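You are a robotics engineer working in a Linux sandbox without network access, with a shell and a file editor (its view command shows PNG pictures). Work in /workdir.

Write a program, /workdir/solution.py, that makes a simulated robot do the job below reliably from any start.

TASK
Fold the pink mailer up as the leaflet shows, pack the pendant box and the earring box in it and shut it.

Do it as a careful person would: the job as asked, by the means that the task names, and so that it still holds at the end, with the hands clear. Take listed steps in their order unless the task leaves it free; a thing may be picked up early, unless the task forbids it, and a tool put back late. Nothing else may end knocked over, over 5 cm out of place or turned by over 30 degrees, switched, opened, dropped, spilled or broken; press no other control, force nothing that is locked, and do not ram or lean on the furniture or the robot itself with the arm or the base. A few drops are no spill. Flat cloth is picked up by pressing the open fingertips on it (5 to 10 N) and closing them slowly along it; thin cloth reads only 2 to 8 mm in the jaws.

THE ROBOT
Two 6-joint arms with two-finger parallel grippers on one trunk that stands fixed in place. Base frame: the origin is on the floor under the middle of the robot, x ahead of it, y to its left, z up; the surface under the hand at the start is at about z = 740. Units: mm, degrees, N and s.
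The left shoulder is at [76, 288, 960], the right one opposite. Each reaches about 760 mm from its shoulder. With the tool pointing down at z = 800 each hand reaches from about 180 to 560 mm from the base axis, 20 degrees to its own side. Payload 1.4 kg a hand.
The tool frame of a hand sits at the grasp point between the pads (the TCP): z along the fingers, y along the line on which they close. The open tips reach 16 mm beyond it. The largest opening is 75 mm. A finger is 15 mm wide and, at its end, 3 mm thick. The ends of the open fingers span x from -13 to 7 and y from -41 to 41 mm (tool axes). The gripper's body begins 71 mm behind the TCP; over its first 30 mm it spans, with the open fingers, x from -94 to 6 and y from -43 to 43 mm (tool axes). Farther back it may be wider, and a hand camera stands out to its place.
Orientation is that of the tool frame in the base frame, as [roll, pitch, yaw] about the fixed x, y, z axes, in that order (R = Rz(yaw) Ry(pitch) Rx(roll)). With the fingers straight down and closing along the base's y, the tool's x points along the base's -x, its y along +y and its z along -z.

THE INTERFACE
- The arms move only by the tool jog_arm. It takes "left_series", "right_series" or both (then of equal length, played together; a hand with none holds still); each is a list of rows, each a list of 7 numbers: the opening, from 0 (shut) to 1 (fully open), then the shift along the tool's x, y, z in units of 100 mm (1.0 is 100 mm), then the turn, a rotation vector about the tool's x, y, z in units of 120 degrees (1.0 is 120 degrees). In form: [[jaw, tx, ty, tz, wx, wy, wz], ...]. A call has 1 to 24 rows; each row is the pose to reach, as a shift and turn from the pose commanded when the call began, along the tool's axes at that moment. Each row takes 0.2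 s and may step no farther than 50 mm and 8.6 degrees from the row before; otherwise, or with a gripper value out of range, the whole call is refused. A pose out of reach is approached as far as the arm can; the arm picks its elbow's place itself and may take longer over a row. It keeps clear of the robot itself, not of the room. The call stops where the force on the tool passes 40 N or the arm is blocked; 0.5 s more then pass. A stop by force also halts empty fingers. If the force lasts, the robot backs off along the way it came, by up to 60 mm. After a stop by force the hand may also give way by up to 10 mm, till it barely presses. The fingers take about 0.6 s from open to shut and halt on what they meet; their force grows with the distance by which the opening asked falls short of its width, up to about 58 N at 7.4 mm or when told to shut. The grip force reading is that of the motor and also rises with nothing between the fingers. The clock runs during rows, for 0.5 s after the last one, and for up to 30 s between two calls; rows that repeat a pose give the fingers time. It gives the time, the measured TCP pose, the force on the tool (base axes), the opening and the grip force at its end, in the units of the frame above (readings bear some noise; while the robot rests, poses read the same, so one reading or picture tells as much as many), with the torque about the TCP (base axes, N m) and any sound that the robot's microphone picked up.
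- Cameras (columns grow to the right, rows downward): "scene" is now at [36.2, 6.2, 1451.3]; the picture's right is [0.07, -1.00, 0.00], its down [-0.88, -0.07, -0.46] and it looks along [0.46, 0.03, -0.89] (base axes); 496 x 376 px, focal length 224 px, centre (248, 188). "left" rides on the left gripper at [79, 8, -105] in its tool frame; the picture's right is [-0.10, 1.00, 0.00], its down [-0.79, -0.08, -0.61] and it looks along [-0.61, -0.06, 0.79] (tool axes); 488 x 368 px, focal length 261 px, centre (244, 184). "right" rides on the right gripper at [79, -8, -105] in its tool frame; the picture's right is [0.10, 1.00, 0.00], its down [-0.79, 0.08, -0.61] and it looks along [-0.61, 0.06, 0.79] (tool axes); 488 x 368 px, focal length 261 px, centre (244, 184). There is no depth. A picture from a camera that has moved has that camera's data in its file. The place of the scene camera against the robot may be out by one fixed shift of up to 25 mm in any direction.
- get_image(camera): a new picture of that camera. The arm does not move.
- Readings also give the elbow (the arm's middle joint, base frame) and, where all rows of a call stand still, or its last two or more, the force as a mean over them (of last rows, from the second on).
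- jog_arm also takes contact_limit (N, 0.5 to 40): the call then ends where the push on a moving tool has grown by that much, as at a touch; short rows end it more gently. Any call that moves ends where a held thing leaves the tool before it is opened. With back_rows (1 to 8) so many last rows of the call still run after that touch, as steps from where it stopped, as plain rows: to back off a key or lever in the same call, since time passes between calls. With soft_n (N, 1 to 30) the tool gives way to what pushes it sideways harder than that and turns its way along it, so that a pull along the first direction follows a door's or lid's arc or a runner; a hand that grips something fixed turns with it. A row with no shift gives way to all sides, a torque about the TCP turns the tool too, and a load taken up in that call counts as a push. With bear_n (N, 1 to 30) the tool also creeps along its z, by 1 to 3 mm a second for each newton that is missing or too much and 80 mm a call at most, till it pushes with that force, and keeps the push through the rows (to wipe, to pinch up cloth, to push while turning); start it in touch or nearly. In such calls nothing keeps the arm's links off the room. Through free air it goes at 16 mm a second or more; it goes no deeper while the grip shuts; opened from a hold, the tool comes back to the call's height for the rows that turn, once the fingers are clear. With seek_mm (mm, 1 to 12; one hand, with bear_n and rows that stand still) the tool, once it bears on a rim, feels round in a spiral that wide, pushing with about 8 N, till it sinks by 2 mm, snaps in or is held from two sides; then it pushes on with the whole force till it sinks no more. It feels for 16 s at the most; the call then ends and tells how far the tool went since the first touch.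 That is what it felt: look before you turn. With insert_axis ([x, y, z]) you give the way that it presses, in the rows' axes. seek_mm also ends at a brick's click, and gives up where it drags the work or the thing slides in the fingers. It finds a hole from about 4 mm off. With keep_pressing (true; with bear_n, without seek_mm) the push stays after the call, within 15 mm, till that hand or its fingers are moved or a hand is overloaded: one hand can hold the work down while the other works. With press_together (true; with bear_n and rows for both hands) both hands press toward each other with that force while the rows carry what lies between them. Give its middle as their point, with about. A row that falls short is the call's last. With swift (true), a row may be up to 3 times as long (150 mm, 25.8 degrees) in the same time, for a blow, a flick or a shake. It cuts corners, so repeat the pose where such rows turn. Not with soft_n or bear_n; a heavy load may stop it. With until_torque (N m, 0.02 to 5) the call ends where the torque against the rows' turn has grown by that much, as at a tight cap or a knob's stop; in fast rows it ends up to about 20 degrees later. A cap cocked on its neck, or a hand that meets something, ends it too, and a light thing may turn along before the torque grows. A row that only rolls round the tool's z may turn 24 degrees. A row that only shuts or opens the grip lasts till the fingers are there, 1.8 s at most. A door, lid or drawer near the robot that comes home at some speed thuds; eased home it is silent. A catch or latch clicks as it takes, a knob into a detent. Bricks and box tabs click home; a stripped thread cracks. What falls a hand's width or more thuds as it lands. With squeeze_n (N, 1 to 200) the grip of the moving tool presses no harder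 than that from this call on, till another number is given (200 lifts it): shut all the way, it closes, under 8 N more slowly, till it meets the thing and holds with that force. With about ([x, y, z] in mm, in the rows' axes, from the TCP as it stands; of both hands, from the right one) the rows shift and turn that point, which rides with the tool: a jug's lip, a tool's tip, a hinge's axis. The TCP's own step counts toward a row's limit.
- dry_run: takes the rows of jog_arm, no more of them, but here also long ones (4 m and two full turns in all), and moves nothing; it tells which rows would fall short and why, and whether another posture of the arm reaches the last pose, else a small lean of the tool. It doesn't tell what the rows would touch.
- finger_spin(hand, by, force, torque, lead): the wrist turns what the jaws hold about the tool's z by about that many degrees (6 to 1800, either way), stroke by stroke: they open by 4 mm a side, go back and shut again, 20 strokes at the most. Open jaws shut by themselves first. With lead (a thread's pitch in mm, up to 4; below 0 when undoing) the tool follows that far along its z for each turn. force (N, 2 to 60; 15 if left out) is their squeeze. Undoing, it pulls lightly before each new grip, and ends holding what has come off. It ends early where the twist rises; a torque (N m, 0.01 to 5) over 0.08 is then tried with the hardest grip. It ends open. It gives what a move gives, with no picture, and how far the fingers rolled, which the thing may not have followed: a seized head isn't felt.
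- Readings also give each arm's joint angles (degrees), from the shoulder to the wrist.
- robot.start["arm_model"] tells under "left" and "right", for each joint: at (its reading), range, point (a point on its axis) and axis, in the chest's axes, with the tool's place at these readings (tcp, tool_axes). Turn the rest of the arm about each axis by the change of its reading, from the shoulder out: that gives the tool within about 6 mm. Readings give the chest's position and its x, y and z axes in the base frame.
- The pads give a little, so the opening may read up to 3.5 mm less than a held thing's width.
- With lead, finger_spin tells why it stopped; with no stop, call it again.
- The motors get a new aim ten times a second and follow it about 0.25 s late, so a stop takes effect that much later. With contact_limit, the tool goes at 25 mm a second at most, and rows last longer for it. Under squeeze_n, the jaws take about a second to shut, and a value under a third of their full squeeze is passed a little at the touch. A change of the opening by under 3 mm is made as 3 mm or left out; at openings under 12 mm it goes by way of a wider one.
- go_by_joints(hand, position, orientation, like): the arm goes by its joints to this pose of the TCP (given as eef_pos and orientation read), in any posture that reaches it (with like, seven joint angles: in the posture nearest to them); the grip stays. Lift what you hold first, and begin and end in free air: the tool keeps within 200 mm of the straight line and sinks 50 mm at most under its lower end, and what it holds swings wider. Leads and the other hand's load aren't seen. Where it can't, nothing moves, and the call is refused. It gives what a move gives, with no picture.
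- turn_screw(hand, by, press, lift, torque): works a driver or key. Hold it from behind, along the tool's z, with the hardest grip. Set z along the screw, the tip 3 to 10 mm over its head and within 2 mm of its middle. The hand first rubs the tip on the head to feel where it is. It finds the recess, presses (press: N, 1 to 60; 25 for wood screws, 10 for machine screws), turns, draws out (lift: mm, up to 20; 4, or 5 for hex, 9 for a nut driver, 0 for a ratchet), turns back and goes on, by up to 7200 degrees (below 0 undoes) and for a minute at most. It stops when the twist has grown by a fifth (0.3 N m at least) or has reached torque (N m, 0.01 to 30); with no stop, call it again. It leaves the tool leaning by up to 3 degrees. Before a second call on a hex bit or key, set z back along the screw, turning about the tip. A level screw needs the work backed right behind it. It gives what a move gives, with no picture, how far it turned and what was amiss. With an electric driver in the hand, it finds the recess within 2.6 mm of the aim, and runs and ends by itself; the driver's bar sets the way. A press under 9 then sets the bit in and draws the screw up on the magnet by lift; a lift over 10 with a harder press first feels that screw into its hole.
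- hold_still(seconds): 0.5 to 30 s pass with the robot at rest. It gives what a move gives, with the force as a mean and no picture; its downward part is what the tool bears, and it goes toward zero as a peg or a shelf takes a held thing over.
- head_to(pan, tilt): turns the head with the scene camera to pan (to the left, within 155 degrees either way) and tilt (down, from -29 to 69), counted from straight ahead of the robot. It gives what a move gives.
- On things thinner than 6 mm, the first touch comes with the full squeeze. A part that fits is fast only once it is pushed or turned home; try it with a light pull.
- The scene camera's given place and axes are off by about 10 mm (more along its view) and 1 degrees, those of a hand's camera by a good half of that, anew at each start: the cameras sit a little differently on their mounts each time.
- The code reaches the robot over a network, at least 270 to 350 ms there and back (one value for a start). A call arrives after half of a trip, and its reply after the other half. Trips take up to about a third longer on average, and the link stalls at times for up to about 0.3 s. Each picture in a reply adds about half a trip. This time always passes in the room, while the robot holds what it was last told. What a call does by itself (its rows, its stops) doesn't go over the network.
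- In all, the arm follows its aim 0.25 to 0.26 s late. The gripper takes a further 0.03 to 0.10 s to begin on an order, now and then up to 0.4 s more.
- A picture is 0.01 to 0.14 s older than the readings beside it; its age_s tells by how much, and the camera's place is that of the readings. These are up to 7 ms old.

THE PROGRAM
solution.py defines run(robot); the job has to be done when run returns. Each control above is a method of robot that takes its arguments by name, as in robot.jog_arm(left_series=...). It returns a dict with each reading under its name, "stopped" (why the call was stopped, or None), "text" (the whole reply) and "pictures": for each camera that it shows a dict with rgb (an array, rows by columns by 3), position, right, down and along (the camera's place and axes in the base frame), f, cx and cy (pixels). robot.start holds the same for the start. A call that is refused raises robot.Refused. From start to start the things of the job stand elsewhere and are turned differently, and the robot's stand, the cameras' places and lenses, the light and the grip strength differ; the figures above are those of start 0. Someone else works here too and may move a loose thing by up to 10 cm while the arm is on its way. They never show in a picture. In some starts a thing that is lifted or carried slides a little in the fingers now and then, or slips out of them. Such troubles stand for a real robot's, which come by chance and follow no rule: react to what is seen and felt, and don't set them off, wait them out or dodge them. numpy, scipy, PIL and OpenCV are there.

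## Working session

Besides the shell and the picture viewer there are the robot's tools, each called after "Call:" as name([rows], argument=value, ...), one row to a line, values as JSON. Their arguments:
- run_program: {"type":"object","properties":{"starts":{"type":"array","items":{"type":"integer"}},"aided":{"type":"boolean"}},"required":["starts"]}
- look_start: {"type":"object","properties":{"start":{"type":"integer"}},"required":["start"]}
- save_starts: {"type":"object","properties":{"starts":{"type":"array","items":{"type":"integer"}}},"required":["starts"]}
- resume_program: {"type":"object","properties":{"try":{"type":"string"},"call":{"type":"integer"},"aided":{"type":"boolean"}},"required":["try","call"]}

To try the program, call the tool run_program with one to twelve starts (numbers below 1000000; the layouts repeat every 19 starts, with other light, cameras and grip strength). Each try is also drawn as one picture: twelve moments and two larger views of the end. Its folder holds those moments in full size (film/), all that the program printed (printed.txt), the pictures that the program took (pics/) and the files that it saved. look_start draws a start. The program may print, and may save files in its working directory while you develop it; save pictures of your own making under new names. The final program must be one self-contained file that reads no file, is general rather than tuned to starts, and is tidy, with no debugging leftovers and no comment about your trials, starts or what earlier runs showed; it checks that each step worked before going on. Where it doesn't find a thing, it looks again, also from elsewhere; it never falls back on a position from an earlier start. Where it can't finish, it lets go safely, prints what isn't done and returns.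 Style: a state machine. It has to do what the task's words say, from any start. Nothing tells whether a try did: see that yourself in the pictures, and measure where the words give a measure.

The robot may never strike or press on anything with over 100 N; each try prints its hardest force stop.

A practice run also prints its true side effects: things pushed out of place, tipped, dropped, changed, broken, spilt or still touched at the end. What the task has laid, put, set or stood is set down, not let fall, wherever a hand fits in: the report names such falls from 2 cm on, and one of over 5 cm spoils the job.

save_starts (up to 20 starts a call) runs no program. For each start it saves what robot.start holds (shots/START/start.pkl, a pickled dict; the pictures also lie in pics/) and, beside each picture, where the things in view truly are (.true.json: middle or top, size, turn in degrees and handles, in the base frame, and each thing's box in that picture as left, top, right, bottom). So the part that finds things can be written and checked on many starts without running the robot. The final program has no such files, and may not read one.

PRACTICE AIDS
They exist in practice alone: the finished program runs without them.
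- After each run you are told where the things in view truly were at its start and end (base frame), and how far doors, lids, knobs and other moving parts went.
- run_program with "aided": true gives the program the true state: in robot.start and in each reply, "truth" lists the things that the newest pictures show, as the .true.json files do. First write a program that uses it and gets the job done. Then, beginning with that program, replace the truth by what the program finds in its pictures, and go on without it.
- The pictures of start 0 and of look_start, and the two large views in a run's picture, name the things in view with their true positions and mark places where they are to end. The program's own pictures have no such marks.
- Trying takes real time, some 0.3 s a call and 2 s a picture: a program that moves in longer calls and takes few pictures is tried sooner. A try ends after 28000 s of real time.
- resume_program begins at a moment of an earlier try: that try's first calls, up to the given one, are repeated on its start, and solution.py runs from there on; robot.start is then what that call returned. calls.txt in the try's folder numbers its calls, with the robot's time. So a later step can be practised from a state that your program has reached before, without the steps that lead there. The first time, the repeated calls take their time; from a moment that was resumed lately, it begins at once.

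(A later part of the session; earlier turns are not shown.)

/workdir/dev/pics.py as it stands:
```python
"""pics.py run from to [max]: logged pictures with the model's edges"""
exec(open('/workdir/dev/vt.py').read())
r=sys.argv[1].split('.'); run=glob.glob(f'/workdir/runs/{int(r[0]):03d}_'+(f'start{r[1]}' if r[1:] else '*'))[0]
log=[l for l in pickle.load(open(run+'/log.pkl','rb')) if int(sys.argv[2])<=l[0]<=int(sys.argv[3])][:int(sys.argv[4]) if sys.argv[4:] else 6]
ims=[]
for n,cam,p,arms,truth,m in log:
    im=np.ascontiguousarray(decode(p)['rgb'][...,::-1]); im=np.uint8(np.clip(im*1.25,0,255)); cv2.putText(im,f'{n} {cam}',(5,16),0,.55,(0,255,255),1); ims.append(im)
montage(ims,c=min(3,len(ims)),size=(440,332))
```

```bash
cd /workdir; cat src/h_holds.py src/j_pack.py; cat dev/j1.py dev/tr.sh dev/o.sh dev/s.sh
```

```text
# ---------------------------------------------------------------- holding and moving the mailer

def side_wall(side):
    return [f"{side} {name}" for name in ("outer wall", "wall top", "inner wall")]


def ears(side):
    return [f"{side} back ear", f"{side} front ear"]


WALL_MIDDLE = 84.5       # Y of the middle of a rolled side wall
WALL_TOP = 66.0
DOUBLE_WALL = (6, 13.5)  # what the jaws read on a side wall that is latched


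@dataclass
class Hold:
    hand: str
    kind: str            # "pin", "clasp", "wall" or "rim"
    force: np.ndarray
    way_out: np.ndarray


class Holds(Strokes):
    """Ways in which one hand keeps the mailer still for the other, and in which the mailer is moved."""

    def __init__(self, robot):
        super().__init__(robot)
        self.holds = {}

    def holding(self, hand):
        return self.holds[hand].kind if hand in self.holds else None

    def bear_down(self, hand, aim, kind, force, way_out):
        self.holds[hand] = Hold(hand, kind, force, way_out)
        self.move(least=3, **{hand: [aim.pushing(-3 * EZ), aim.pushing(force)]})

    def release(self, hand):
        """Lets go of the mailer, if this hand holds it."""
        hold = self.holds.pop(hand, None)
        if hold:
            aim = self.now(hand)
            self.move(least=3, **{hand: [aim.pushing(hold.force / 6), aim]})
            if hold.kind != "pin":
                self.grip(hand, 25)
            self.move(**{hand: [aim.moved(hold.way_out, jaw=self.arms[hand].jaw)]})

    def clear(self, *hands):
        for hand in hands:
            self.release(hand)
            self.park(hand)

    def pin(self, hand, places, stroke, wall, most):
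        """Presses the flat card on the table with shut fingers, clear of the other hand's stroke and the wall's swing.

        Of the places, those near the wall hold best, and those near the table's edge do not hold at all.
        """
        poses = POSES[::2][POSES[::2, 2, 2] < -cos(47)]
        levers = [.25 * abs(x - PANELS[wall].hinge[0]) + 5 * lacking(self.mailer.x + x - self.front_edge, 60) for x, _ in places]
        options = [[Aim(vec(*place, CARD), axes, 0, -20 * EZ, corner(axes, -EZ))] for place in places for axes in poses]
        card = [standing(self.mailer.folded({wall: angle}))[::2] for angle in np.arange(most, self.mailer.folds[wall], -9)]
        others = np.r_[self.swept(OTHER[hand], stroke), np.concatenate(card) - [0, 0, 0, 20]]
        aim = self.best(hand, options, others=others, bias=np.add.outer(levers, 16 * (1 + poses[:, 2, 2])).ravel())[0].slack()
        self.approach(hand, aim.moved(25 * EZ), aim.moved(3 * EZ))
        self.bear_down(hand, aim, "pin", -20 * EZ, 25 * EZ)

    def clasp(self, hand):
        """Draws the half-raised front wall upright between the jaws, and presses its foot on the table."""
        s, options = SIDE[hand], []
        for y, lean, camera in itertools.product((25, 35, 45), (0, 10, 20, 30, 40), (90, -90)):
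            axes = turn(-3 * EY) @ tool(camera, lean, 90 * s)
            options.append([Aim(vec(x, s * y, CARD), axes, jaw,
                                point=corner(axes, -EZ) * EX + np.sign(axes[0, 1]) * jaw / 2 * EY)
                            for x, jaw in ((-48, 66), (-51, 3))])
        middle = balls(self.mailer.world(sheet(vec(-100, 0, 60), 200 * EX, 200 * EZ, 20)), -10)
        wide, shut = self.best(hand, options, ["front wall"], middle)
        self.approach(hand, wide.moved(70 * EZ), wide.moved(5 * EZ))
        self.move(least=3, **{hand: [wide.pushing(-4 * EZ)]})
        self.move(step=2.5, **{hand: [shut.pushing(-4 * EZ)]})
        self.grip(hand, 0, 40)
        self.bear_down(hand, replace(shut, jaw=0), "clasp", -16 * EZ, 70 * EZ)

    def take_wall(self, hand):
        """Grips the latched side wall on the hand's own side, and presses it on the table."""
        options = [[Aim(vec(x, SIDE[hand] * WALL_MIDDLE, 40), tool(camera, lean, 180), 30, -12 * EZ)]
                   for x in (-20, -10, 0) for lean in (10, 20, 30, 40) for camera in (180, 0)]
        aim = self.best(hand, options, side_wall(hand) + ears(hand))[0].slack()
        self.approach(hand, aim.drawn_back(45))
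        self.move(**{hand: [aim]})
        self.settle(hand, 1.5)
        if not DOUBLE_WALL[0] < self.grip(hand, 0) < DOUBLE_WALL[1]:
            raise Trouble(f"the {hand} hand has missed its wall")
        self.bear_down(hand, replace(aim, jaw=0), "wall", -12 * EZ, 70 * EZ)

    def take_rim(self, hand):
        """Sets the slightly open jaws on the outer edge of a side wall, out of the lid's way."""
        s, jaw, force, options = SIDE[hand], 10, vec(0, -3 * SIDE[hand], -16), []
        for lean, x in itertools.product((52, 58), (-15, 0)):
            axes = tool(180, lean, 90 * s)
            options.append([Aim(vec(x, s * (89.5 - jaw * cos(lean)), WALL_TOP), axes, jaw, force,
                                vec(2, np.sign(axes[2, 1]) * jaw / 2, 0))])
        aim = self.best(hand, options, PANELS)[0].slack()
        self.approach(hand, aim.moved((0, 22 * s, 10)), aim.moved((0, 10 * s, 4)), within=1.2)
        self.move(step=4, least=3, **{hand: [aim.moved((0, -3 * s, 4))]})
        self.bear_down(hand, aim.moved(-3 * s * EY), "rim", force, vec(0, 30 * s, 30))

    # -- moving the mailer

    def gap(self, mailer, names=("leaflet", *SIZES)):
        """How far the mailer keeps from these things."""
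        card = cKDTree(mailer.outline()[:, :3])
        return min([(card.query(thing[:, :3])[0] - thing[:, 3]).min() for name, thing in self.things.items() if name in names] + [100])

    def course(self, goal):
        """Poses by which the mailer gets to `goal`, turning early or late so as to keep off the other things."""
        start, end = np.array([[m.x, m.y, wrap(m.yaw)] for m in (self.mailer, goal)])
        share = np.linspace(0, 1, 9)[1:, None]
        courses = [[Mailer(*pose, self.mailer.folds) for pose in start + (end - start) * share ** np.array(haste)]
                   for haste in ((1, 1, 1), (1, 1, 2), (1, 1, .6), (2, .7, 2), (.7, 2, 2))]
        return max(courses, key=lambda course: min(15, *map(self.gap, course)))

    def carry(self, goal, clamp=5, press=3):
        """Clamps the blank between both hands, by a flat edge on either side, and slides it over the table."""
        course, spots = self.course(goal), {"back ear": (78, 135), "inner wall": (0, WALL_END), "front ear": (-78, 135)}
        flat = {name: spot for name, spot in spots.items()
                if all(self.mailer.place(f"{side} {name}", vec(spot[0], s * spot[1], 0))[2] < 2 for side, s in SIDE.items())}
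        aims = self.clamping(list(flat.values()), course)

        def both(make):
            return {hand: make(aims[hand], s) for hand, s in SIDE.items()}

        def along(aim, s):
            path = [self.carried(aim.pushing((0, -s * clamp, -press)), pose) for pose in course]
            way = path[-1].place - aim.place
            return [a.pushing(a.force + .9 * press * way / max(norm(way), 20)) for a in path]

        for hand, s in SIDE.items():
            self.travel(hand, aims[hand].moved((0, 12 * s, 30)))
        self.glance("right")
        self.move(step=6, **both(lambda a, s: [a.moved(12 * s * EY, force=-press * EZ)]))
        self.move(step=3, least=4, **both(lambda a, s: [a.pushing((0, -s * force, -press)) for force in (3, clamp + 1)]))
        self.move(step=8, **both(along))
        self.mailer = course[-1]
        self.move(step=8, least=3, **both(lambda a, s: [a.moved(12 * s * EY, force=-EZ), a.moved((0, 24 * s, 8)),
                                                        a.moved((0, 28 * s, 50))]))

    def clamping(self, spots, course):
        """For each hand, the aim at the pair of edges by which both can best follow the course."""
        choices = []
        for spot, hand in itertools.product(spots, SIDE):
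            s, tilts = SIDE[hand], np.arange(0, 45, 5)
            aims = [Aim(vec(spot[0], s * (spot[1] + 1.5), 0), turn(-tilt * EY) @ tool(180, 11, 90 * s),
                        point=(7.5 * min(1, tilt / 10), 0, 0)) for tilt in tilts]
            costs = .06 * tilts
            for ridden in zip(*([aim.moved(14 * s * EY), self.carried(aim, course[3]), self.carried(aim, course[-1])]
                                for aim in aims)):
                postures = np.array([self.posture(hand, aim) for aim in ridden])
                costs = costs + self.cost(hand, postures, 0, 0 * EZ, Mailer(0, 0, 0), PANELS, ROBOT_BODY)
                costs[joint_margin(postures) < 3] = np.inf
            choices.append((costs.min(), aims[costs.argmin()]))
        left, right = min(zip(choices[::2], choices[1::2]), key=lambda pair: pair[0][0] + pair[1][0])
        self.accept("left", [left[0]], [left[1]])
        self.accept("right", [right[0]], [right[1]])
        return {"left": left[1], "right": right[1]}

    def drag(self, hand, goal):
        """Lifts the mailer a little with the hand that grips it, and sets it down at `goal`."""
        aim, course = self.now(hand), self.course(goal)
        self.move(least=3, **{hand: [aim, aim.moved(10 * EZ)]})
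        self.move(**{hand: [self.carried(aim.moved(10 * EZ), pose) for pose in course[1::2]]})
        self.mailer = course[-1]
        self.move(least=3, **{hand: [aim, aim.pushing(self.holds[hand].force)]})


# ---------------------------------------------------------------- packing

SLOTS = {"pendant box": (6, 30), "earring box": (6, -32.5)}  # where the boxes go, in the mailer's frame
BOX_SQUEEZE = 20


class Packing(Folds):
    """Finds the boxes, and lays them in the mailer."""

    def __init__(self, robot):
        super().__init__(robot)
        self.packed = set()
        self.cargo = None  # the hand that carries a box, the box's name, and the aims at which it is taken and put

    def floor_at(self, point):
        if (np.abs(self.mailer.local(point)[:2]) < (HALF_LENGTH, HALF_WIDTH)).all():
            return CARD
        return SIZES["board"][2] if "board" in self.blocks and self.blocks["board"].bears(point) else 0

    def pick_out(self, view, block, reach):
        """Notes the box, if the view shows it within `reach` mm of this place."""
        block, score = find_block(view, block, reach)
        if score > 1.1:
            self.note(find_block(view, replace(block, floor=self.floor_at(block.centre)), 12)[0])
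        return score > 1.1

    def look_down(self, hand, block, reach):
        arm = self.arms[hand]
        postures = self.viewpoints(hand, block.centre, (200, 260, 320), POSES[::2])
        sight = arm.camera(postures)[0] - block.centre
        slant = atan2(norm(sight[:, :2]), sight[:, 2])
        self.swing(hand, postures[np.argmin(np.maximum(slant, 10) + norm((postures - arm.q) * EFFORT) / 15)], arm.jaw)
        return self.pick_out(self.view(hand), block, reach)

    def find_box(self, hand, name):
        """Looks for a box where it was last seen, in the mailer, and then all over the table."""
        if name in self.blocks and self.look_down(hand, self.blocks[name], 120):
            return
        if self.look_down(hand, Block(name, self.mailer.x, self.mailer.y, 0, CARD), 80):
            return
        self.park(hand)
        for pan, tilt in HEAD_POSES[1:] + HEAD_POSES[:1]:
            self.robot.head_to(pan=pan, tilt=tilt)
            if self.pick_out(self.view("scene"), Block(name, 420, 0, 0, 0), 380) and self.look_down(hand, self.blocks[name], 60):
                return
        raise Trouble(f"the {name} is nowhere in sight")

    def in_its_slot(self, name):
        block = self.blocks[name]
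        corners = self.mailer.local(Mailer(block.x, block.y, block.yaw).world(block.face(0, 100)))
        return norm(corners.mean(0)[:2] - SLOTS[name]) < 20 and (np.abs(corners[:, :2]) < (HALF_LENGTH, 80)).all()

    def take_box(self, hand, name):
        self.find_box(hand, name)
        if self.in_its_slot(name):
            return self.packed.add(name)
        block, (width, length, _), options = self.blocks[name], SIZES[name], []
        centre = self.mailer.local(block.centre) * [1, 1, 0] + (block.floor + 3.5) * EZ
        for yaw, lean in itertools.product(range(90, 450, 90 if width == length else 180), (26, 32, 38, 44)):
            axes, spin = tool(180, lean, 180), turn((block.yaw + yaw - self.mailer.yaw) * EZ)
            point = corner(axes, -EZ) * EX
            put = Aim(vec(*SLOTS[name], CARD + 3.5) - 5 * EX, axes, width + 4, point=point)
            options.append([Aim(centre - 5 * spin[:, 0], spin @ axes, OPEN, point=point), put.moved(80 * EZ), put])
        things, self.things = self.things, {key: thing for key, thing in self.things.items() if key not in (name, "board")}
        try:
            take, _, put = self.best(hand, options)
        finally:
            self.things = things
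        self.travel(hand, take.moved(50 * EZ))
        if not self.pick_out(self.view(hand), block, 20) or norm(self.blocks[name].centre - block.centre) > 8:
            raise Trouble(f"the {name} is not where it was")
        take = take.moved((self.blocks[name].centre - block.centre) @ self.mailer.axes * [1, 1, 0])
        self.move(**{hand: [take.moved(22 * EZ)]})
        self.settle(hand, 1.5)
        self.move(step=6, **{hand: [take]})
        self.settle(hand, 1.5)
        self.grip(hand, 0, BOX_SQUEEZE)
        self.cargo, self.arms[hand].load = (hand, name, take.tip(self.mailer), put), 50
        self.things.pop(name, None)
        self.check_cargo()
        self.move(step=8, **{hand: [take.moved(40 * EZ if block.floor != CARD else 85 * EZ, jaw=0)]})
        self.check_cargo()

    def check_cargo(self):
        hand, name = self.cargo[:2]
        if abs(self.arms[hand].opening - SIZES[name][0] + 1) > 4:
            self.cargo, self.arms[hand].load = None, 0
            self.grip(hand, OPEN)
            raise Trouble(f"the {name} is not in the jaws")

    def put_box(self, hand):
        _, name, _, put = self.cargo
        held = replace(put, jaw=0)
        self.travel(hand, held.moved((-26, 0, 125)))
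        self.check_cargo()
        self.move(**{hand: [held.moved(80 * EZ)]})
        self.glance(hand)
        self.move(**{hand: [held.moved(80 * EZ)]})
        self.settle(hand, 1.5)
        self.check_cargo()
        self.move(step=8, **{hand: [held.moved(8 * EZ)]})
        self.settle(hand, 1.5)
        self.move(least=3, **{hand: [held.pushing(-2 * EZ)]})
        self.cargo, self.arms[hand].load = None, 0
        self.note(Block(name, *self.mailer.world(vec(*SLOTS[name], 0))[:2], self.mailer.yaw + 90, CARD))
        self.grip(hand, put.jaw + 2)
        self.move(step=8, **{hand: [put.moved(80 * EZ, jaw=put.jaw + 2)]})

    def put_box_back(self):
        hand, _, (tip, axes), _ = self.cargo
        aim = Aim(self.mailer.local(tip), self.mailer.axes.T @ axes)
        self.travel(hand, aim.moved(70 * EZ))
        self.move(step=8, **{hand: [aim]})
        self.cargo, self.arms[hand].load = None, 0
        self.grip(hand, OPEN)
        self.move(**{hand: [aim.moved(50 * EZ, jaw=OPEN)]})


class D(Job):
    """logs"""
    def true(s):
        m, T = true_mailer(s.robot.truth.values(), s.mailer); last = max(t['n'] for t in s.robot.truth.values())
        p = true_mailer([t for t in s.robot.truth.values() if t['n'] >= min(last, getattr(s, 'since', 0))], m)[0]; return p
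    def accept(s, hand, costs, aims):
        z = aims[len(aims) // 2].axes[:, 2]
        print(f'   plan {hand[0]} cost', np.minimum(costs, 999).round().astype(int), f'lean {np.degrees(np.arccos(-z[2])):.0f} to {atan2(-z[1], -z[0]):.0f} cam {atan2(aims[len(aims) // 2].axes[1, 0], aims[len(aims) // 2].axes[0, 0]):.0f}')
        super().accept(hand, costs, aims)
    def view(s, camera, doubt=None):
        v = super().view(camera, doubt); s.since = s.since if getattr(s, 'seen', 0) else s.robot.n; s.seen = getattr(s, 'seen', []) + [v]; return v
    def report(s, tag):
        fits = ' '.join('%.3f/%d' % (a, b / 1000) for a, b in (v.misfit(s.mailer) for v in s.seen)); s.seen = []
        if not s.robot.truth: return print('  ', tag, fits, brief(s.mailer))
        t = s.true(); fresh = {k.replace('pink mailer ', '') for k, v in s.robot.truth.items() if v['n'] >= s.since}
        g = getattr(s, 'gauge', np.zeros(3)); d = np.array([s.mailer.x - t.x, s.mailer.y - t.y, s.mailer.yaw - t.yaw]) - g
        if tag == 'glance' and norm(d * [1, 1, 2]) < 3.5 and max(map(float, re.findall(r'(\S+)/', fits))) < .02: return
        print('  ', tag, fits, 'at', np.array([s.mailer.x, s.mailer.y, s.mailer.yaw]).round(), 'off', d, *([f'{short(k)}={s.mailer.folds[k]:.0f}' + (f'({t.folds[k]:.0f})' if abs(s.mailer.folds[k] - t.folds[k]) > 2.5 and k in fresh else '') for k in CREASES if (abs(t.folds[k]) > 2 or abs(s.mailer.folds[k]) > 2) and k not in s.fixed] if tag == 'look' else []))
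    def look(s, hand, unsure):
        s.seen = []
        try: super().look(hand, unsure)
        finally: s.report('look')
    def glance(s, hand):
        s.seen = []
        try: super().glance(hand)
        finally: s.report('glance')
    def relocate(s):
        s.seen = []; super().relocate(); s.report('relocate')
    def fit_errors(s, *a):
        s.worst = super().fit_errors(*a); return s.worst
    def prepare(s):
        super().prepare(); s.seen = []
        if s.robot.truth: t = s.true(); s.gauge = np.array([s.mailer.x - t.x, s.mailer.y - t.y, s.mailer.yaw - t.yaw])
        print('   cal', brief(s.mailer), 'gauge', getattr(s, 'gauge', 0), 'worst %.1f' % s.worst, 'edge', s.front_edge, {k: np.array([b.x, b.y, b.yaw]).round() for k, b in s.blocks.items()}, 'leaflet', s.things.get('leaflet', np.zeros((1, 4)))[:, 0].min().round())
    def bear_down(s, hand, aim, kind, *a):
        if kind == 'pin': print('   pin at', aim.place[:2])
        super().bear_down(hand, aim, kind, *a)
    def push(s, *a):
        lag = super().push(*a); print('   lag %.1f' % lag); return lag
    def grip(s, hand, jaw, squeeze=FULL_SQUEEZE):
        o = super().grip(hand, jaw, squeeze)
        if jaw == 0 and o > 1: print(f'   grip {hand[0]} {o}')
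        return o
    def note(s, b):
        super().note(b); t = s.robot.truth.get(b.name)
        if t and s.calibrated: print('   box', b.name, np.array([b.x, b.y, b.yaw, b.floor]), 'true', np.array(t['centre']) + np.r_[s.gauge[:2], 0], t['yaw'], t.get('tilt'), 'local', s.mailer.local(b.centre))
    def perform(s, state):
        if not state.name.startswith('see'):
            s.k = getattr(s, 'k', 0) + 1; s.attempts[state.name] -= 1; s.k -= 1; save_mark(s, str(s.k + 1)); s.k += 1; s.attempts[state.name] += 1
            print(f'{s.k} {state.name} [call {s.robot.n} t {s.robot.last.get("time", 0):.0f} cpu {time.process_time():.0f}]')
            if STOP and re.search(STOP, state.name) or s.attempts[state.name] > REPEATS: raise SystemError('stop')
        if getattr(s, 'troubles', 0) > TROUBLES: raise SystemError('stop')
        super().perform(state)
    def recover(s, state, trouble):
        s.troubles = getattr(s, 'troubles', 0) + 1; print('  !!', [f.name for f in traceback.extract_tb(trouble.__traceback__)][3:]); super().recover(state, trouble)
_resume = Arm.resume
def resume(a):
    lag = a.command - a.q - PLAY * a.drift - a.trim; c = _resume(a)
    if c: print('   resync', a.hand[0], lag)
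    return c
Arm.resume = resume
def body(s):
    s.troubles = 0; s.run()
def run(robot): launch(robot, D, body)
STOP, TROUBLES, REPEATS = '', 3, 3
#!/bin/bash
# tr.sh run mark state-regex "creases" [extra python]
cd /workdir; cat dev/j1.py dev/trace.txt > dev/j2.py; echo "TRACE=('$3','$4')" >> dev/j2.py; echo "$5" >> dev/j2.py; python3 dev/mk.py j2 $1 $2
#!/bin/bash
cd /workdir; R=$(ls -d runs/* | sort -V | tail -1); cat $R/out.txt | grep -E "${1:-.}" | sed -E "s/ (${3:-xxx})=-?[0-9]+//g" | cut -c1-${2:-170}
#!/bin/bash
# s.sh run [context]: troubles of each try
cd /workdir; for R in $(ls -d runs/$1_* | sort -V); do echo "== $R: $(grep -E '^[0-9]+ ' $R/out.txt | tail -1 | cut -c1-60) $(tail -2 $R/out.txt | tr '\n' ' ' | cut -c1-110)"; python3 - $R/out.txt <<'P'
import sys,re,collections
last='';c=collections.Counter()
for l in open(sys.argv[1]):
    m=re.match(r'(\d+) (.*) \[call (\d+)',l)
    if m:
        c[m[2]]+=1
        if c[m[2]]>1+m[2].startswith('pack'): print('   again',m[1],m[2])
        last=m[1]
    elif re.match(r'Could|Traceback|\w*Error',l) or l.startswith('TEXT') and 'left the tool' not in l: print('  ',last,l.strip()[:150])
P
done
```

```bash
cd /workdir; cat src/d_sight.py | sed -n 1,290p; python3 dev/pics.py 91 151 159
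```

```text
# ---------------------------------------------------------------- pictures

WOOD = np.array([.19, 0, -.30])    # log of the table's red and blue against its green, in neutral light
NAMES = list(PANELS)
MAP_CORNER = np.array([-120, -225])


def panel_map():
    """A raster of the flat blank, a cell a millimetre, that holds each panel's number."""
    cells = np.full((450, 405), -1, np.int16)
    for k, panel in enumerate(PANELS.values()):
        cv2.fillPoly(cells, [np.round((panel.outline - MAP_CORNER) * 8).astype(np.int32)], k, shift=3)
    return cells


def rim_samples():
    """Points along every panel's rim: panel number, place, outward normal, and whether the card is cut there."""
    samples = []
    for k, (name, panel) in enumerate(PANELS.items()):
        hinges = [p for n, p in PANELS.items() if p.parent == name or n == name != "base"]
        for a, b in zip(vec(*panel.outline.T, 0), np.roll(vec(*panel.outline.T, 0), -1, 0)):
            ends, normal = line(a, b, 4), np.cross(b - a, EZ) / norm(b - a)
            samples += [(k, p, normal, all(abs((p - h.hinge) @ h.outward) > .1 for h in hinges))
                        for p in (ends[1:] + ends[:-1]) / 2]
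    return map(np.array, zip(*samples))


def riders(name):
    """The panels that move when a crease folds."""
    return [name] + [rider for child in PANELS if PANELS[child].parent == name for rider in riders(child)]


PANEL_MAP = panel_map()
RIM_PANEL, RIM_POINT, RIM_NORMAL, RIM_CUT = rim_samples()
RIDES = {name: np.isin(NAMES, riders(name)) for name in PANELS}


def hits(poses, eye, targets):
    """For each panel and target, the share of the way from the eye at which the line of sight meets it (or inf)."""
    axes, shifts = poses
    start, ways = np.einsum("pi,pij->pj", eye - shifts, axes)[:, None], (targets - eye) @ axes
    share = (CARD / 2 - start[..., 2]) / np.where(ways[..., 2] == 0, 1e-9, ways[..., 2])
    cell = np.clip(start[..., :2] + share[..., None] * ways[..., :2] - MAP_CORNER + .5, 0, [404, 449]).astype(int)
    met = (PANEL_MAP[cell[..., 1], cell[..., 0]] == np.arange(len(axes))[:, None]) & (share > 0)
    return np.where(met, share, np.inf)


def disc(size):
    return cv2.getStructuringElement(cv2.MORPH_ELLIPSE, (size, size))


def colour_cast(picture):
    """A camera's colour cast, from the wood of the table."""
    soft = cv2.GaussianBlur(picture["rgb"].astype(np.float32), (0, 0), 1.5) + 2
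    tint, cast = np.log(soft / soft[..., 1:2]) - WOOD, np.zeros(3)
    for within in (.2, .12):
        wood = (np.abs(tint - cast).max(2) < within) & (soft[..., 0] > 70)
        cast = np.median(tint[wood], axis=0) if wood.mean() > .03 else cast
    return cast


class Camera:
    """A pinhole camera, and the parts of the robot that block its sight."""

    def __init__(self, picture, place, axes, blockers=()):
        self.size, self.focal = np.array(picture["rgb"].shape[1::-1]), picture["f"]
        self.centre = np.array([picture["cx"], picture["cy"]]) - .5
        self.place, self.axes = place, axes
        self.robot = self.blocked = self.hulls(blockers)

    def hulls(self, parts):
        """A mask of the hulls of these sets of balls."""
        mask = np.zeros(self.size[::-1], np.uint8)
        for part in parts:
            pixels, depth = self.project(part[:, :3])
            radius = self.focal * part[:, 3] / np.maximum(depth, 1) + 2
            ring = pixels[:, None] + radius[:, None, None] * heading(np.arange(0, 360, 45))[:, :2]
            if (depth > 25).sum() > 1:
                cv2.fillConvexPoly(mask, cv2.convexHull(ring[depth > 25].reshape(-1, 2).astype(np.int32)), 1)
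        return mask

    def project(self, points):
        local = (points - self.place) @ self.axes
        return self.centre + self.focal * local[..., :2] / np.maximum(local[..., 2:], 1), local[..., 2]

    def sample(self, image, pixels, outside=0):
        pixels = np.float32(pixels)
        flat = pixels.reshape(-1, 1, 2) if pixels.ndim < 3 else pixels
        if not pixels.size:
            return np.zeros(pixels.shape[:-1])
        return cv2.remap(image, flat, None, cv2.INTER_LINEAR, borderValue=outside).reshape(pixels.shape[:-1])

    def edges(self, mailer, panels=RIDES["base"]):
        """The rim points that the camera should see, on the face of each panel that is turned to it."""
        poses, chosen = mailer.poses(), np.flatnonzero(panels[RIM_PANEL])
        axes, shifts = (values[RIM_PANEL[chosen]] for values in poses)
        points = shifts + np.einsum("nij,nj->ni", axes, RIM_POINT[chosen])
        facing = dot(self.place - points, axes[..., 2]) > CARD / 2
        points = points + CARD * facing[:, None] * axes[..., 2]
        outward = np.einsum("nij,nj->ni", axes, RIM_NORMAL[chosen])
        pixels, depth = self.project(points)
        along = self.project(points + np.cross(outward, axes[..., 2]))[0] - pixels
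        across = along[:, ::-1] * [1, -1] / (norm(along)[:, None] + 1e-9)
        breadth = dot(self.project(points + outward)[0] - pixels, across)
        e = Edges(RIM_PANEL[chosen], RIM_CUT[chosen], points, pixels, across * np.sign(breadth)[:, None],
                  depth / self.focal, 4 * norm(along) * depth / self.focal)
        e = e[(depth > 30) & (self.sample(self.blocked, pixels, 1) == 0) & (e.length > .8)]
        beyond = e.points + (e.normals @ self.axes[:, :2].T) * np.maximum(3.5, 1.5 * e.scale)[:, None]
        own, reach = np.arange(len(NAMES))[:, None] == e.panel, norm(e.points - self.place)
        cover, backing = (reach * (np.where(own, np.inf, hits(poses, self.place, p)).min(0) - 1) for p in (e.points, beyond))
        e.free = np.isinf(backing)
        return e[(cover > -2.5) & (e.free | e.cut & (backing > 8))]

    def slopes(self, mailer, e):
        """How far (mm) each edge point moves across the picture with the mailer's pose and folds, and with the camera's."""
        points, axes = zip((mailer.origin, EZ), *(mailer.hinge(name) for name in CREASES))
        twists = np.r_[np.eye(6)[:2], np.radians(np.c_[np.cross(points, axes), axes])]
        moved = np.array([RIDES[name] for name in ["base"] * 3 + CREASES]).T[e.panel]
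        pull = np.c_[e.normals, -dot(e.normals, e.pixels - self.centre) / self.focal] @ self.axes.T
        return (np.c_[pull, np.cross(e.points, pull)] @ twists.T * moved,
                -np.c_[pull, np.radians(np.cross(e.points - self.place, pull))])


@dataclass
class Edges:
    panel: np.ndarray
    cut: np.ndarray
    points: np.ndarray
    pixels: np.ndarray
    normals: np.ndarray      # in the picture, away from the panel
    scale: np.ndarray        # mm per pixel
    length: np.ndarray       # mm across the line of sight that a point stands for
    free: np.ndarray = None  # no other card lies behind it

    @property
    def noise(self):
        return np.hypot(.5 * self.scale, np.where(self.free, .5, 1.5))

    def __getitem__(self, chosen):
        return Edges(*(None if values is None else values[chosen] for values in vars(self).values()))


class View(Camera):
    """A picture sorted by colour. `doubt` is how far its camera may be from its place, in mm and degrees.

    The balls `leaflet` outline a part of the picture in which pink need not be card.
    """

    def __init__(self, picture, place, axes, blockers, doubt, cast, leaflet=None):
        super().__init__(picture, place, axes, blockers)
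        self.leaflet = self.hulls([] if leaflet is None else [leaflet])
        self.given, self.doubt = (place, axes), np.repeat(doubt, 3)
        raw = picture["rgb"].astype(np.float32)
        soft = cv2.GaussianBlur(raw, (0, 0), .9)
        raw, soft = (np.float32(image * np.exp(-cast)) for image in (raw, soft))
        red, _, blue = np.log((soft + 6) / (soft[..., 1:2] + 6)).transpose(2, 0, 1)
        self.bright, self.yellow = soft.max(2), red - blue
        self.purple = (blue > red - .08) & (blue > .28) & (red > .2) & (self.bright > 30)
        self.card = (red + blue > .17) & (red > .17) & (blue > -.22) & ~self.purple & (self.bright > 22)
        self.wood = (self.yellow > .3) & (blue < -.15) & ~self.card & (self.bright > 30)
        self.pale = (self.bright > 65) & ~(self.card | self.wood | self.purple)
        black = cv2.morphologyEx(np.uint8(~(self.card | self.wood | self.pale)), cv2.MORPH_OPEN, disc(7))
        self.blocked = self.robot | cv2.dilate(black, disc(5))
        self.evidence = np.float32(1.0 * self.card - (self.wood | self.pale)) * (1 - self.blocked)
        self.pink, self.shade = raw @ np.float32([1, -2, 1]), np.log(raw.mean(2) + 15)

    def responses(self, e, offsets):
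        """How much the picture looks like the card's edge at these offsets (pixels) across each rim point."""
        strips = e.pixels[:, None] + e.normals[:, None] * offsets[:, None]
        sides = np.roll(e.normals, 1, 1)[:, None] * [1.2, -1.2]
        pink, shade = (sum(self.sample(image, strips + k * sides) for k in (-1, 0, 1)) / 3
                       for image in (self.pink, self.shade))
        fall, step = (-2 * gaussian_filter1d(values, 1.8, axis=1, order=1) for values in (pink, shade))
        inside = self.sample(self.evidence, strips - 2 * e.normals[:, None]) > 0
        outside = self.sample(self.evidence, strips + 2.5 * e.normals[:, None]) < .5
        clear = self.sample(self.blocked, strips + 1.5 * e.normals[:, None], 1) == 0
        fall = fall / (np.maximum(pink.max(1, keepdims=True), 0) + 25)
        return clear * np.where(e.free[:, None], 5 * fall * (inside & outside), np.hypot(4 * fall, 9 * step))

    def offsets(self, e, reach):
        """For each rim point, how far off (pixels) the picture's edge lies, and whether one lies within `reach` mm."""
        within = np.clip(reach / e.scale, 1.6, 45)[:, None]
        steps = spread(0, np.ceil(within.max(initial=1)) + 2, .5)
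        strength = self.responses(e, steps)
        before, peak, after = strength[:, :-2], strength[:, 1:-1], strength[:, 2:]
        merit = np.minimum(peak, .7 + .3 * peak) * (1 - .6 * np.abs(steps[1:-1]) / within)
        merit *= (peak > .35) & (peak >= before) & (peak > after) & (np.abs(steps[1:-1]) <= within)
        best = np.arange(len(merit)), merit.argmax(1)
        bend = np.minimum(before[best] - 2 * peak[best] + after[best], -1e-6)
        return steps[1:-1][best[1]] + .25 * np.clip((before[best] - after[best]) / bend, -1, 1), merit[best] > 0

    def silhouette(self, mailer):
        mask, (axes, shifts) = np.zeros(self.size[::-1], np.uint8), mailer.poses()
        for k, panel in enumerate(PANELS.values()):
            pixels, depth = self.project(shifts[k] + panel.rim @ axes[k].T)
            if (depth > 15).sum() > 2:
                cv2.fillPoly(mask, [np.int32(4 * pixels[depth > 15])], 1, shift=2)
        return mask

    def scale_at(self, point):
        return norm(point - self.place) / self.focal

    def merit(self, mailer, name):
        """How well the picture bears out this state of a crease, in mm of matching edge."""
        e = self.edges(mailer, RIDES[name])
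        found = np.minimum(self.responses(e, np.arange(-4, 4.1, .5))[:, 5:-5].max(1), 1)
        area = cv2.sumElems(self.evidence * self.silhouette(mailer))[0] * self.scale_at(mailer.origin) ** 2
        return np.sum((found - .45) * e.length) + area / 12

    def mismatch(self, mailer):
        """Masks of the model's card where the picture shows wood, of pink card that the model lacks, and of the model."""
        mask, scale = self.silhouette(mailer), self.scale_at(mailer.origin)
        rim = disc(int(3 / scale) * 2 + 3)
        wrong = (cv2.erode(mask, rim) > 0) & (self.evidence < 0) & self.wood & (self.bright > 55)
        wrong = cv2.morphologyEx(np.uint8(wrong), cv2.MORPH_OPEN, disc(5)) > 0
        _, blobs = cv2.connectedComponents(np.uint8((self.evidence > 0) & ((self.leaflet == 0) | (mask > 0))))
        missed = np.isin(blobs, np.unique(blobs[mask > 0])) & (blobs > 0) & (cv2.dilate(mask, rim) == 0)
        return wrong, missed, mask > 0

    def misfit(self, mailer):
        """The share of the mailer's picture that the model gets wrong, and that picture's area in mm²."""
        wrong, missed, mask = self.mismatch(mailer)
        seen = np.sum(mask & (self.evidence != 0)) + missed.sum()
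        return (wrong.sum() + missed.sum()) / (seen + 1), seen * self.scale_at(mailer.origin) ** 2

    def hunt(self, cues, pose, reach, swing, step=9.0):
        """The best score and pose (x, y, yaw) of a thing, for cues of (points on it, image that scores them)."""
        size, scale = max(norm(points[:, :2]).max() for points, _ in cues), self.scale_at(vec(*pose[:2], TABLE))
        for step in (step, step / 3, step / 9):
            blurred = [(points, cv2.GaussianBlur(image, (0, 0), max(1, max(3, step / 2) / scale))) for points, image in cues]
            places = vec(*np.meshgrid(spread(pose[0], reach, step), spread(pose[1], reach, step)), TABLE).reshape(-1, 1, 3)
            twist, tried = np.degrees(1.5 * step / size), []
            for yaw in spread(pose[2], swing, twist):
                scores = sum(self.sample(image, self.project(places + points @ turn(yaw * EZ).T)[0]).mean(1)
                             for points, image in blurred)
                tried.append((scores.max(), *places[scores.argmax(), 0, :2], yaw))
            (score, *pose), reach, swing = max(tried), 1.3 * step, 1.3 * twist
        return score, *pose


# ---------------------------------------------------------------- fitting the mailer to pictures

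def sweep(mailer, views, name, low, high):
    """The mailer with one crease at the angle that the views bear out best. A wall's top rolls with its inner wall."""
    creases = [name] + [PANELS[name].parent] * name.endswith("inner wall")
    pace = np.clip(170 / norm(mailer.outline(riders(name))[:, :3] - mailer.hinge(name)[0]).max(), 1.5, 3) / len(creases)

    def merit(angle):
        trial = mailer.folded(dict.fromkeys(creases, angle))
        return sum(view.merit(trial, creases[-1]) for view in views) - .15 * abs(angle - mailer.folds[name])

    return mailer.folded(dict.fromkeys(creases, max(np.arange(low, high + pace, pace), key=merit)))


def doubts(doubt):
    return np.array([doubt.get(key, 1e-3) for key in ("place", "place", "yaw", *CREASES)])


def refine(mailer, views, doubt, reaches=(6, 4, 2.5, 2)):
    """Fits the mailer's pose, its folds and the cameras' poses to the edges in the views.

    `doubt` tells how far "place", "yaw" and each crease may be off. Gives the mailer and the covariance of the fit.
    """
    sigma, count = np.concatenate([doubts(doubt)] + [view.doubt for view in views]), 3 + len(CREASES)
    change = np.zeros(len(sigma))
    for view in views:
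        view.place, view.axes = view.given
    for reach in reaches:
        rows, misses, noise = [], [], []
        for k, view in enumerate(views):
            e = view.edges(mailer)
            offsets, found = view.offsets(e, reach)
            e = e[found]
            by_mailer, by_camera = view.slopes(mailer, e)
            rows.append(np.c_[by_mailer, np.kron(np.eye(len(views))[k], by_camera)])
            misses.append(offsets[found] * e.scale)
            noise.append(e.noise)
        rows, misses, noise = map(np.concatenate, (rows, misses, noise))
        step, slack = np.zeros(len(sigma)), np.hypot(noise, reach / 5)
        for loose in (4, 2, 1, 1, 1):
            weights = 1 / (1 + ((misses - rows @ step) / (loose * slack)) ** 2) / (2.5 * slack) ** 2
            covariance = np.linalg.inv(rows.T * weights @ rows + np.diag(sigma ** -2.0))
            step = covariance @ (rows.T * weights @ misses - change / sigma ** 2)
        change += step
        mailer = Mailer(*(step[:3] + [mailer.x, mailer.y, mailer.yaw]),
                        {name: mailer.folds[name] + fold for name, fold in zip(CREASES, step[3:])})
        for view, twist in zip(views, step[count:].reshape(-1, 6)):
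            view.place, view.axes = view.place + twist[:3], turn(twist[3:]) @ view.axes
    return mailer, covariance
```

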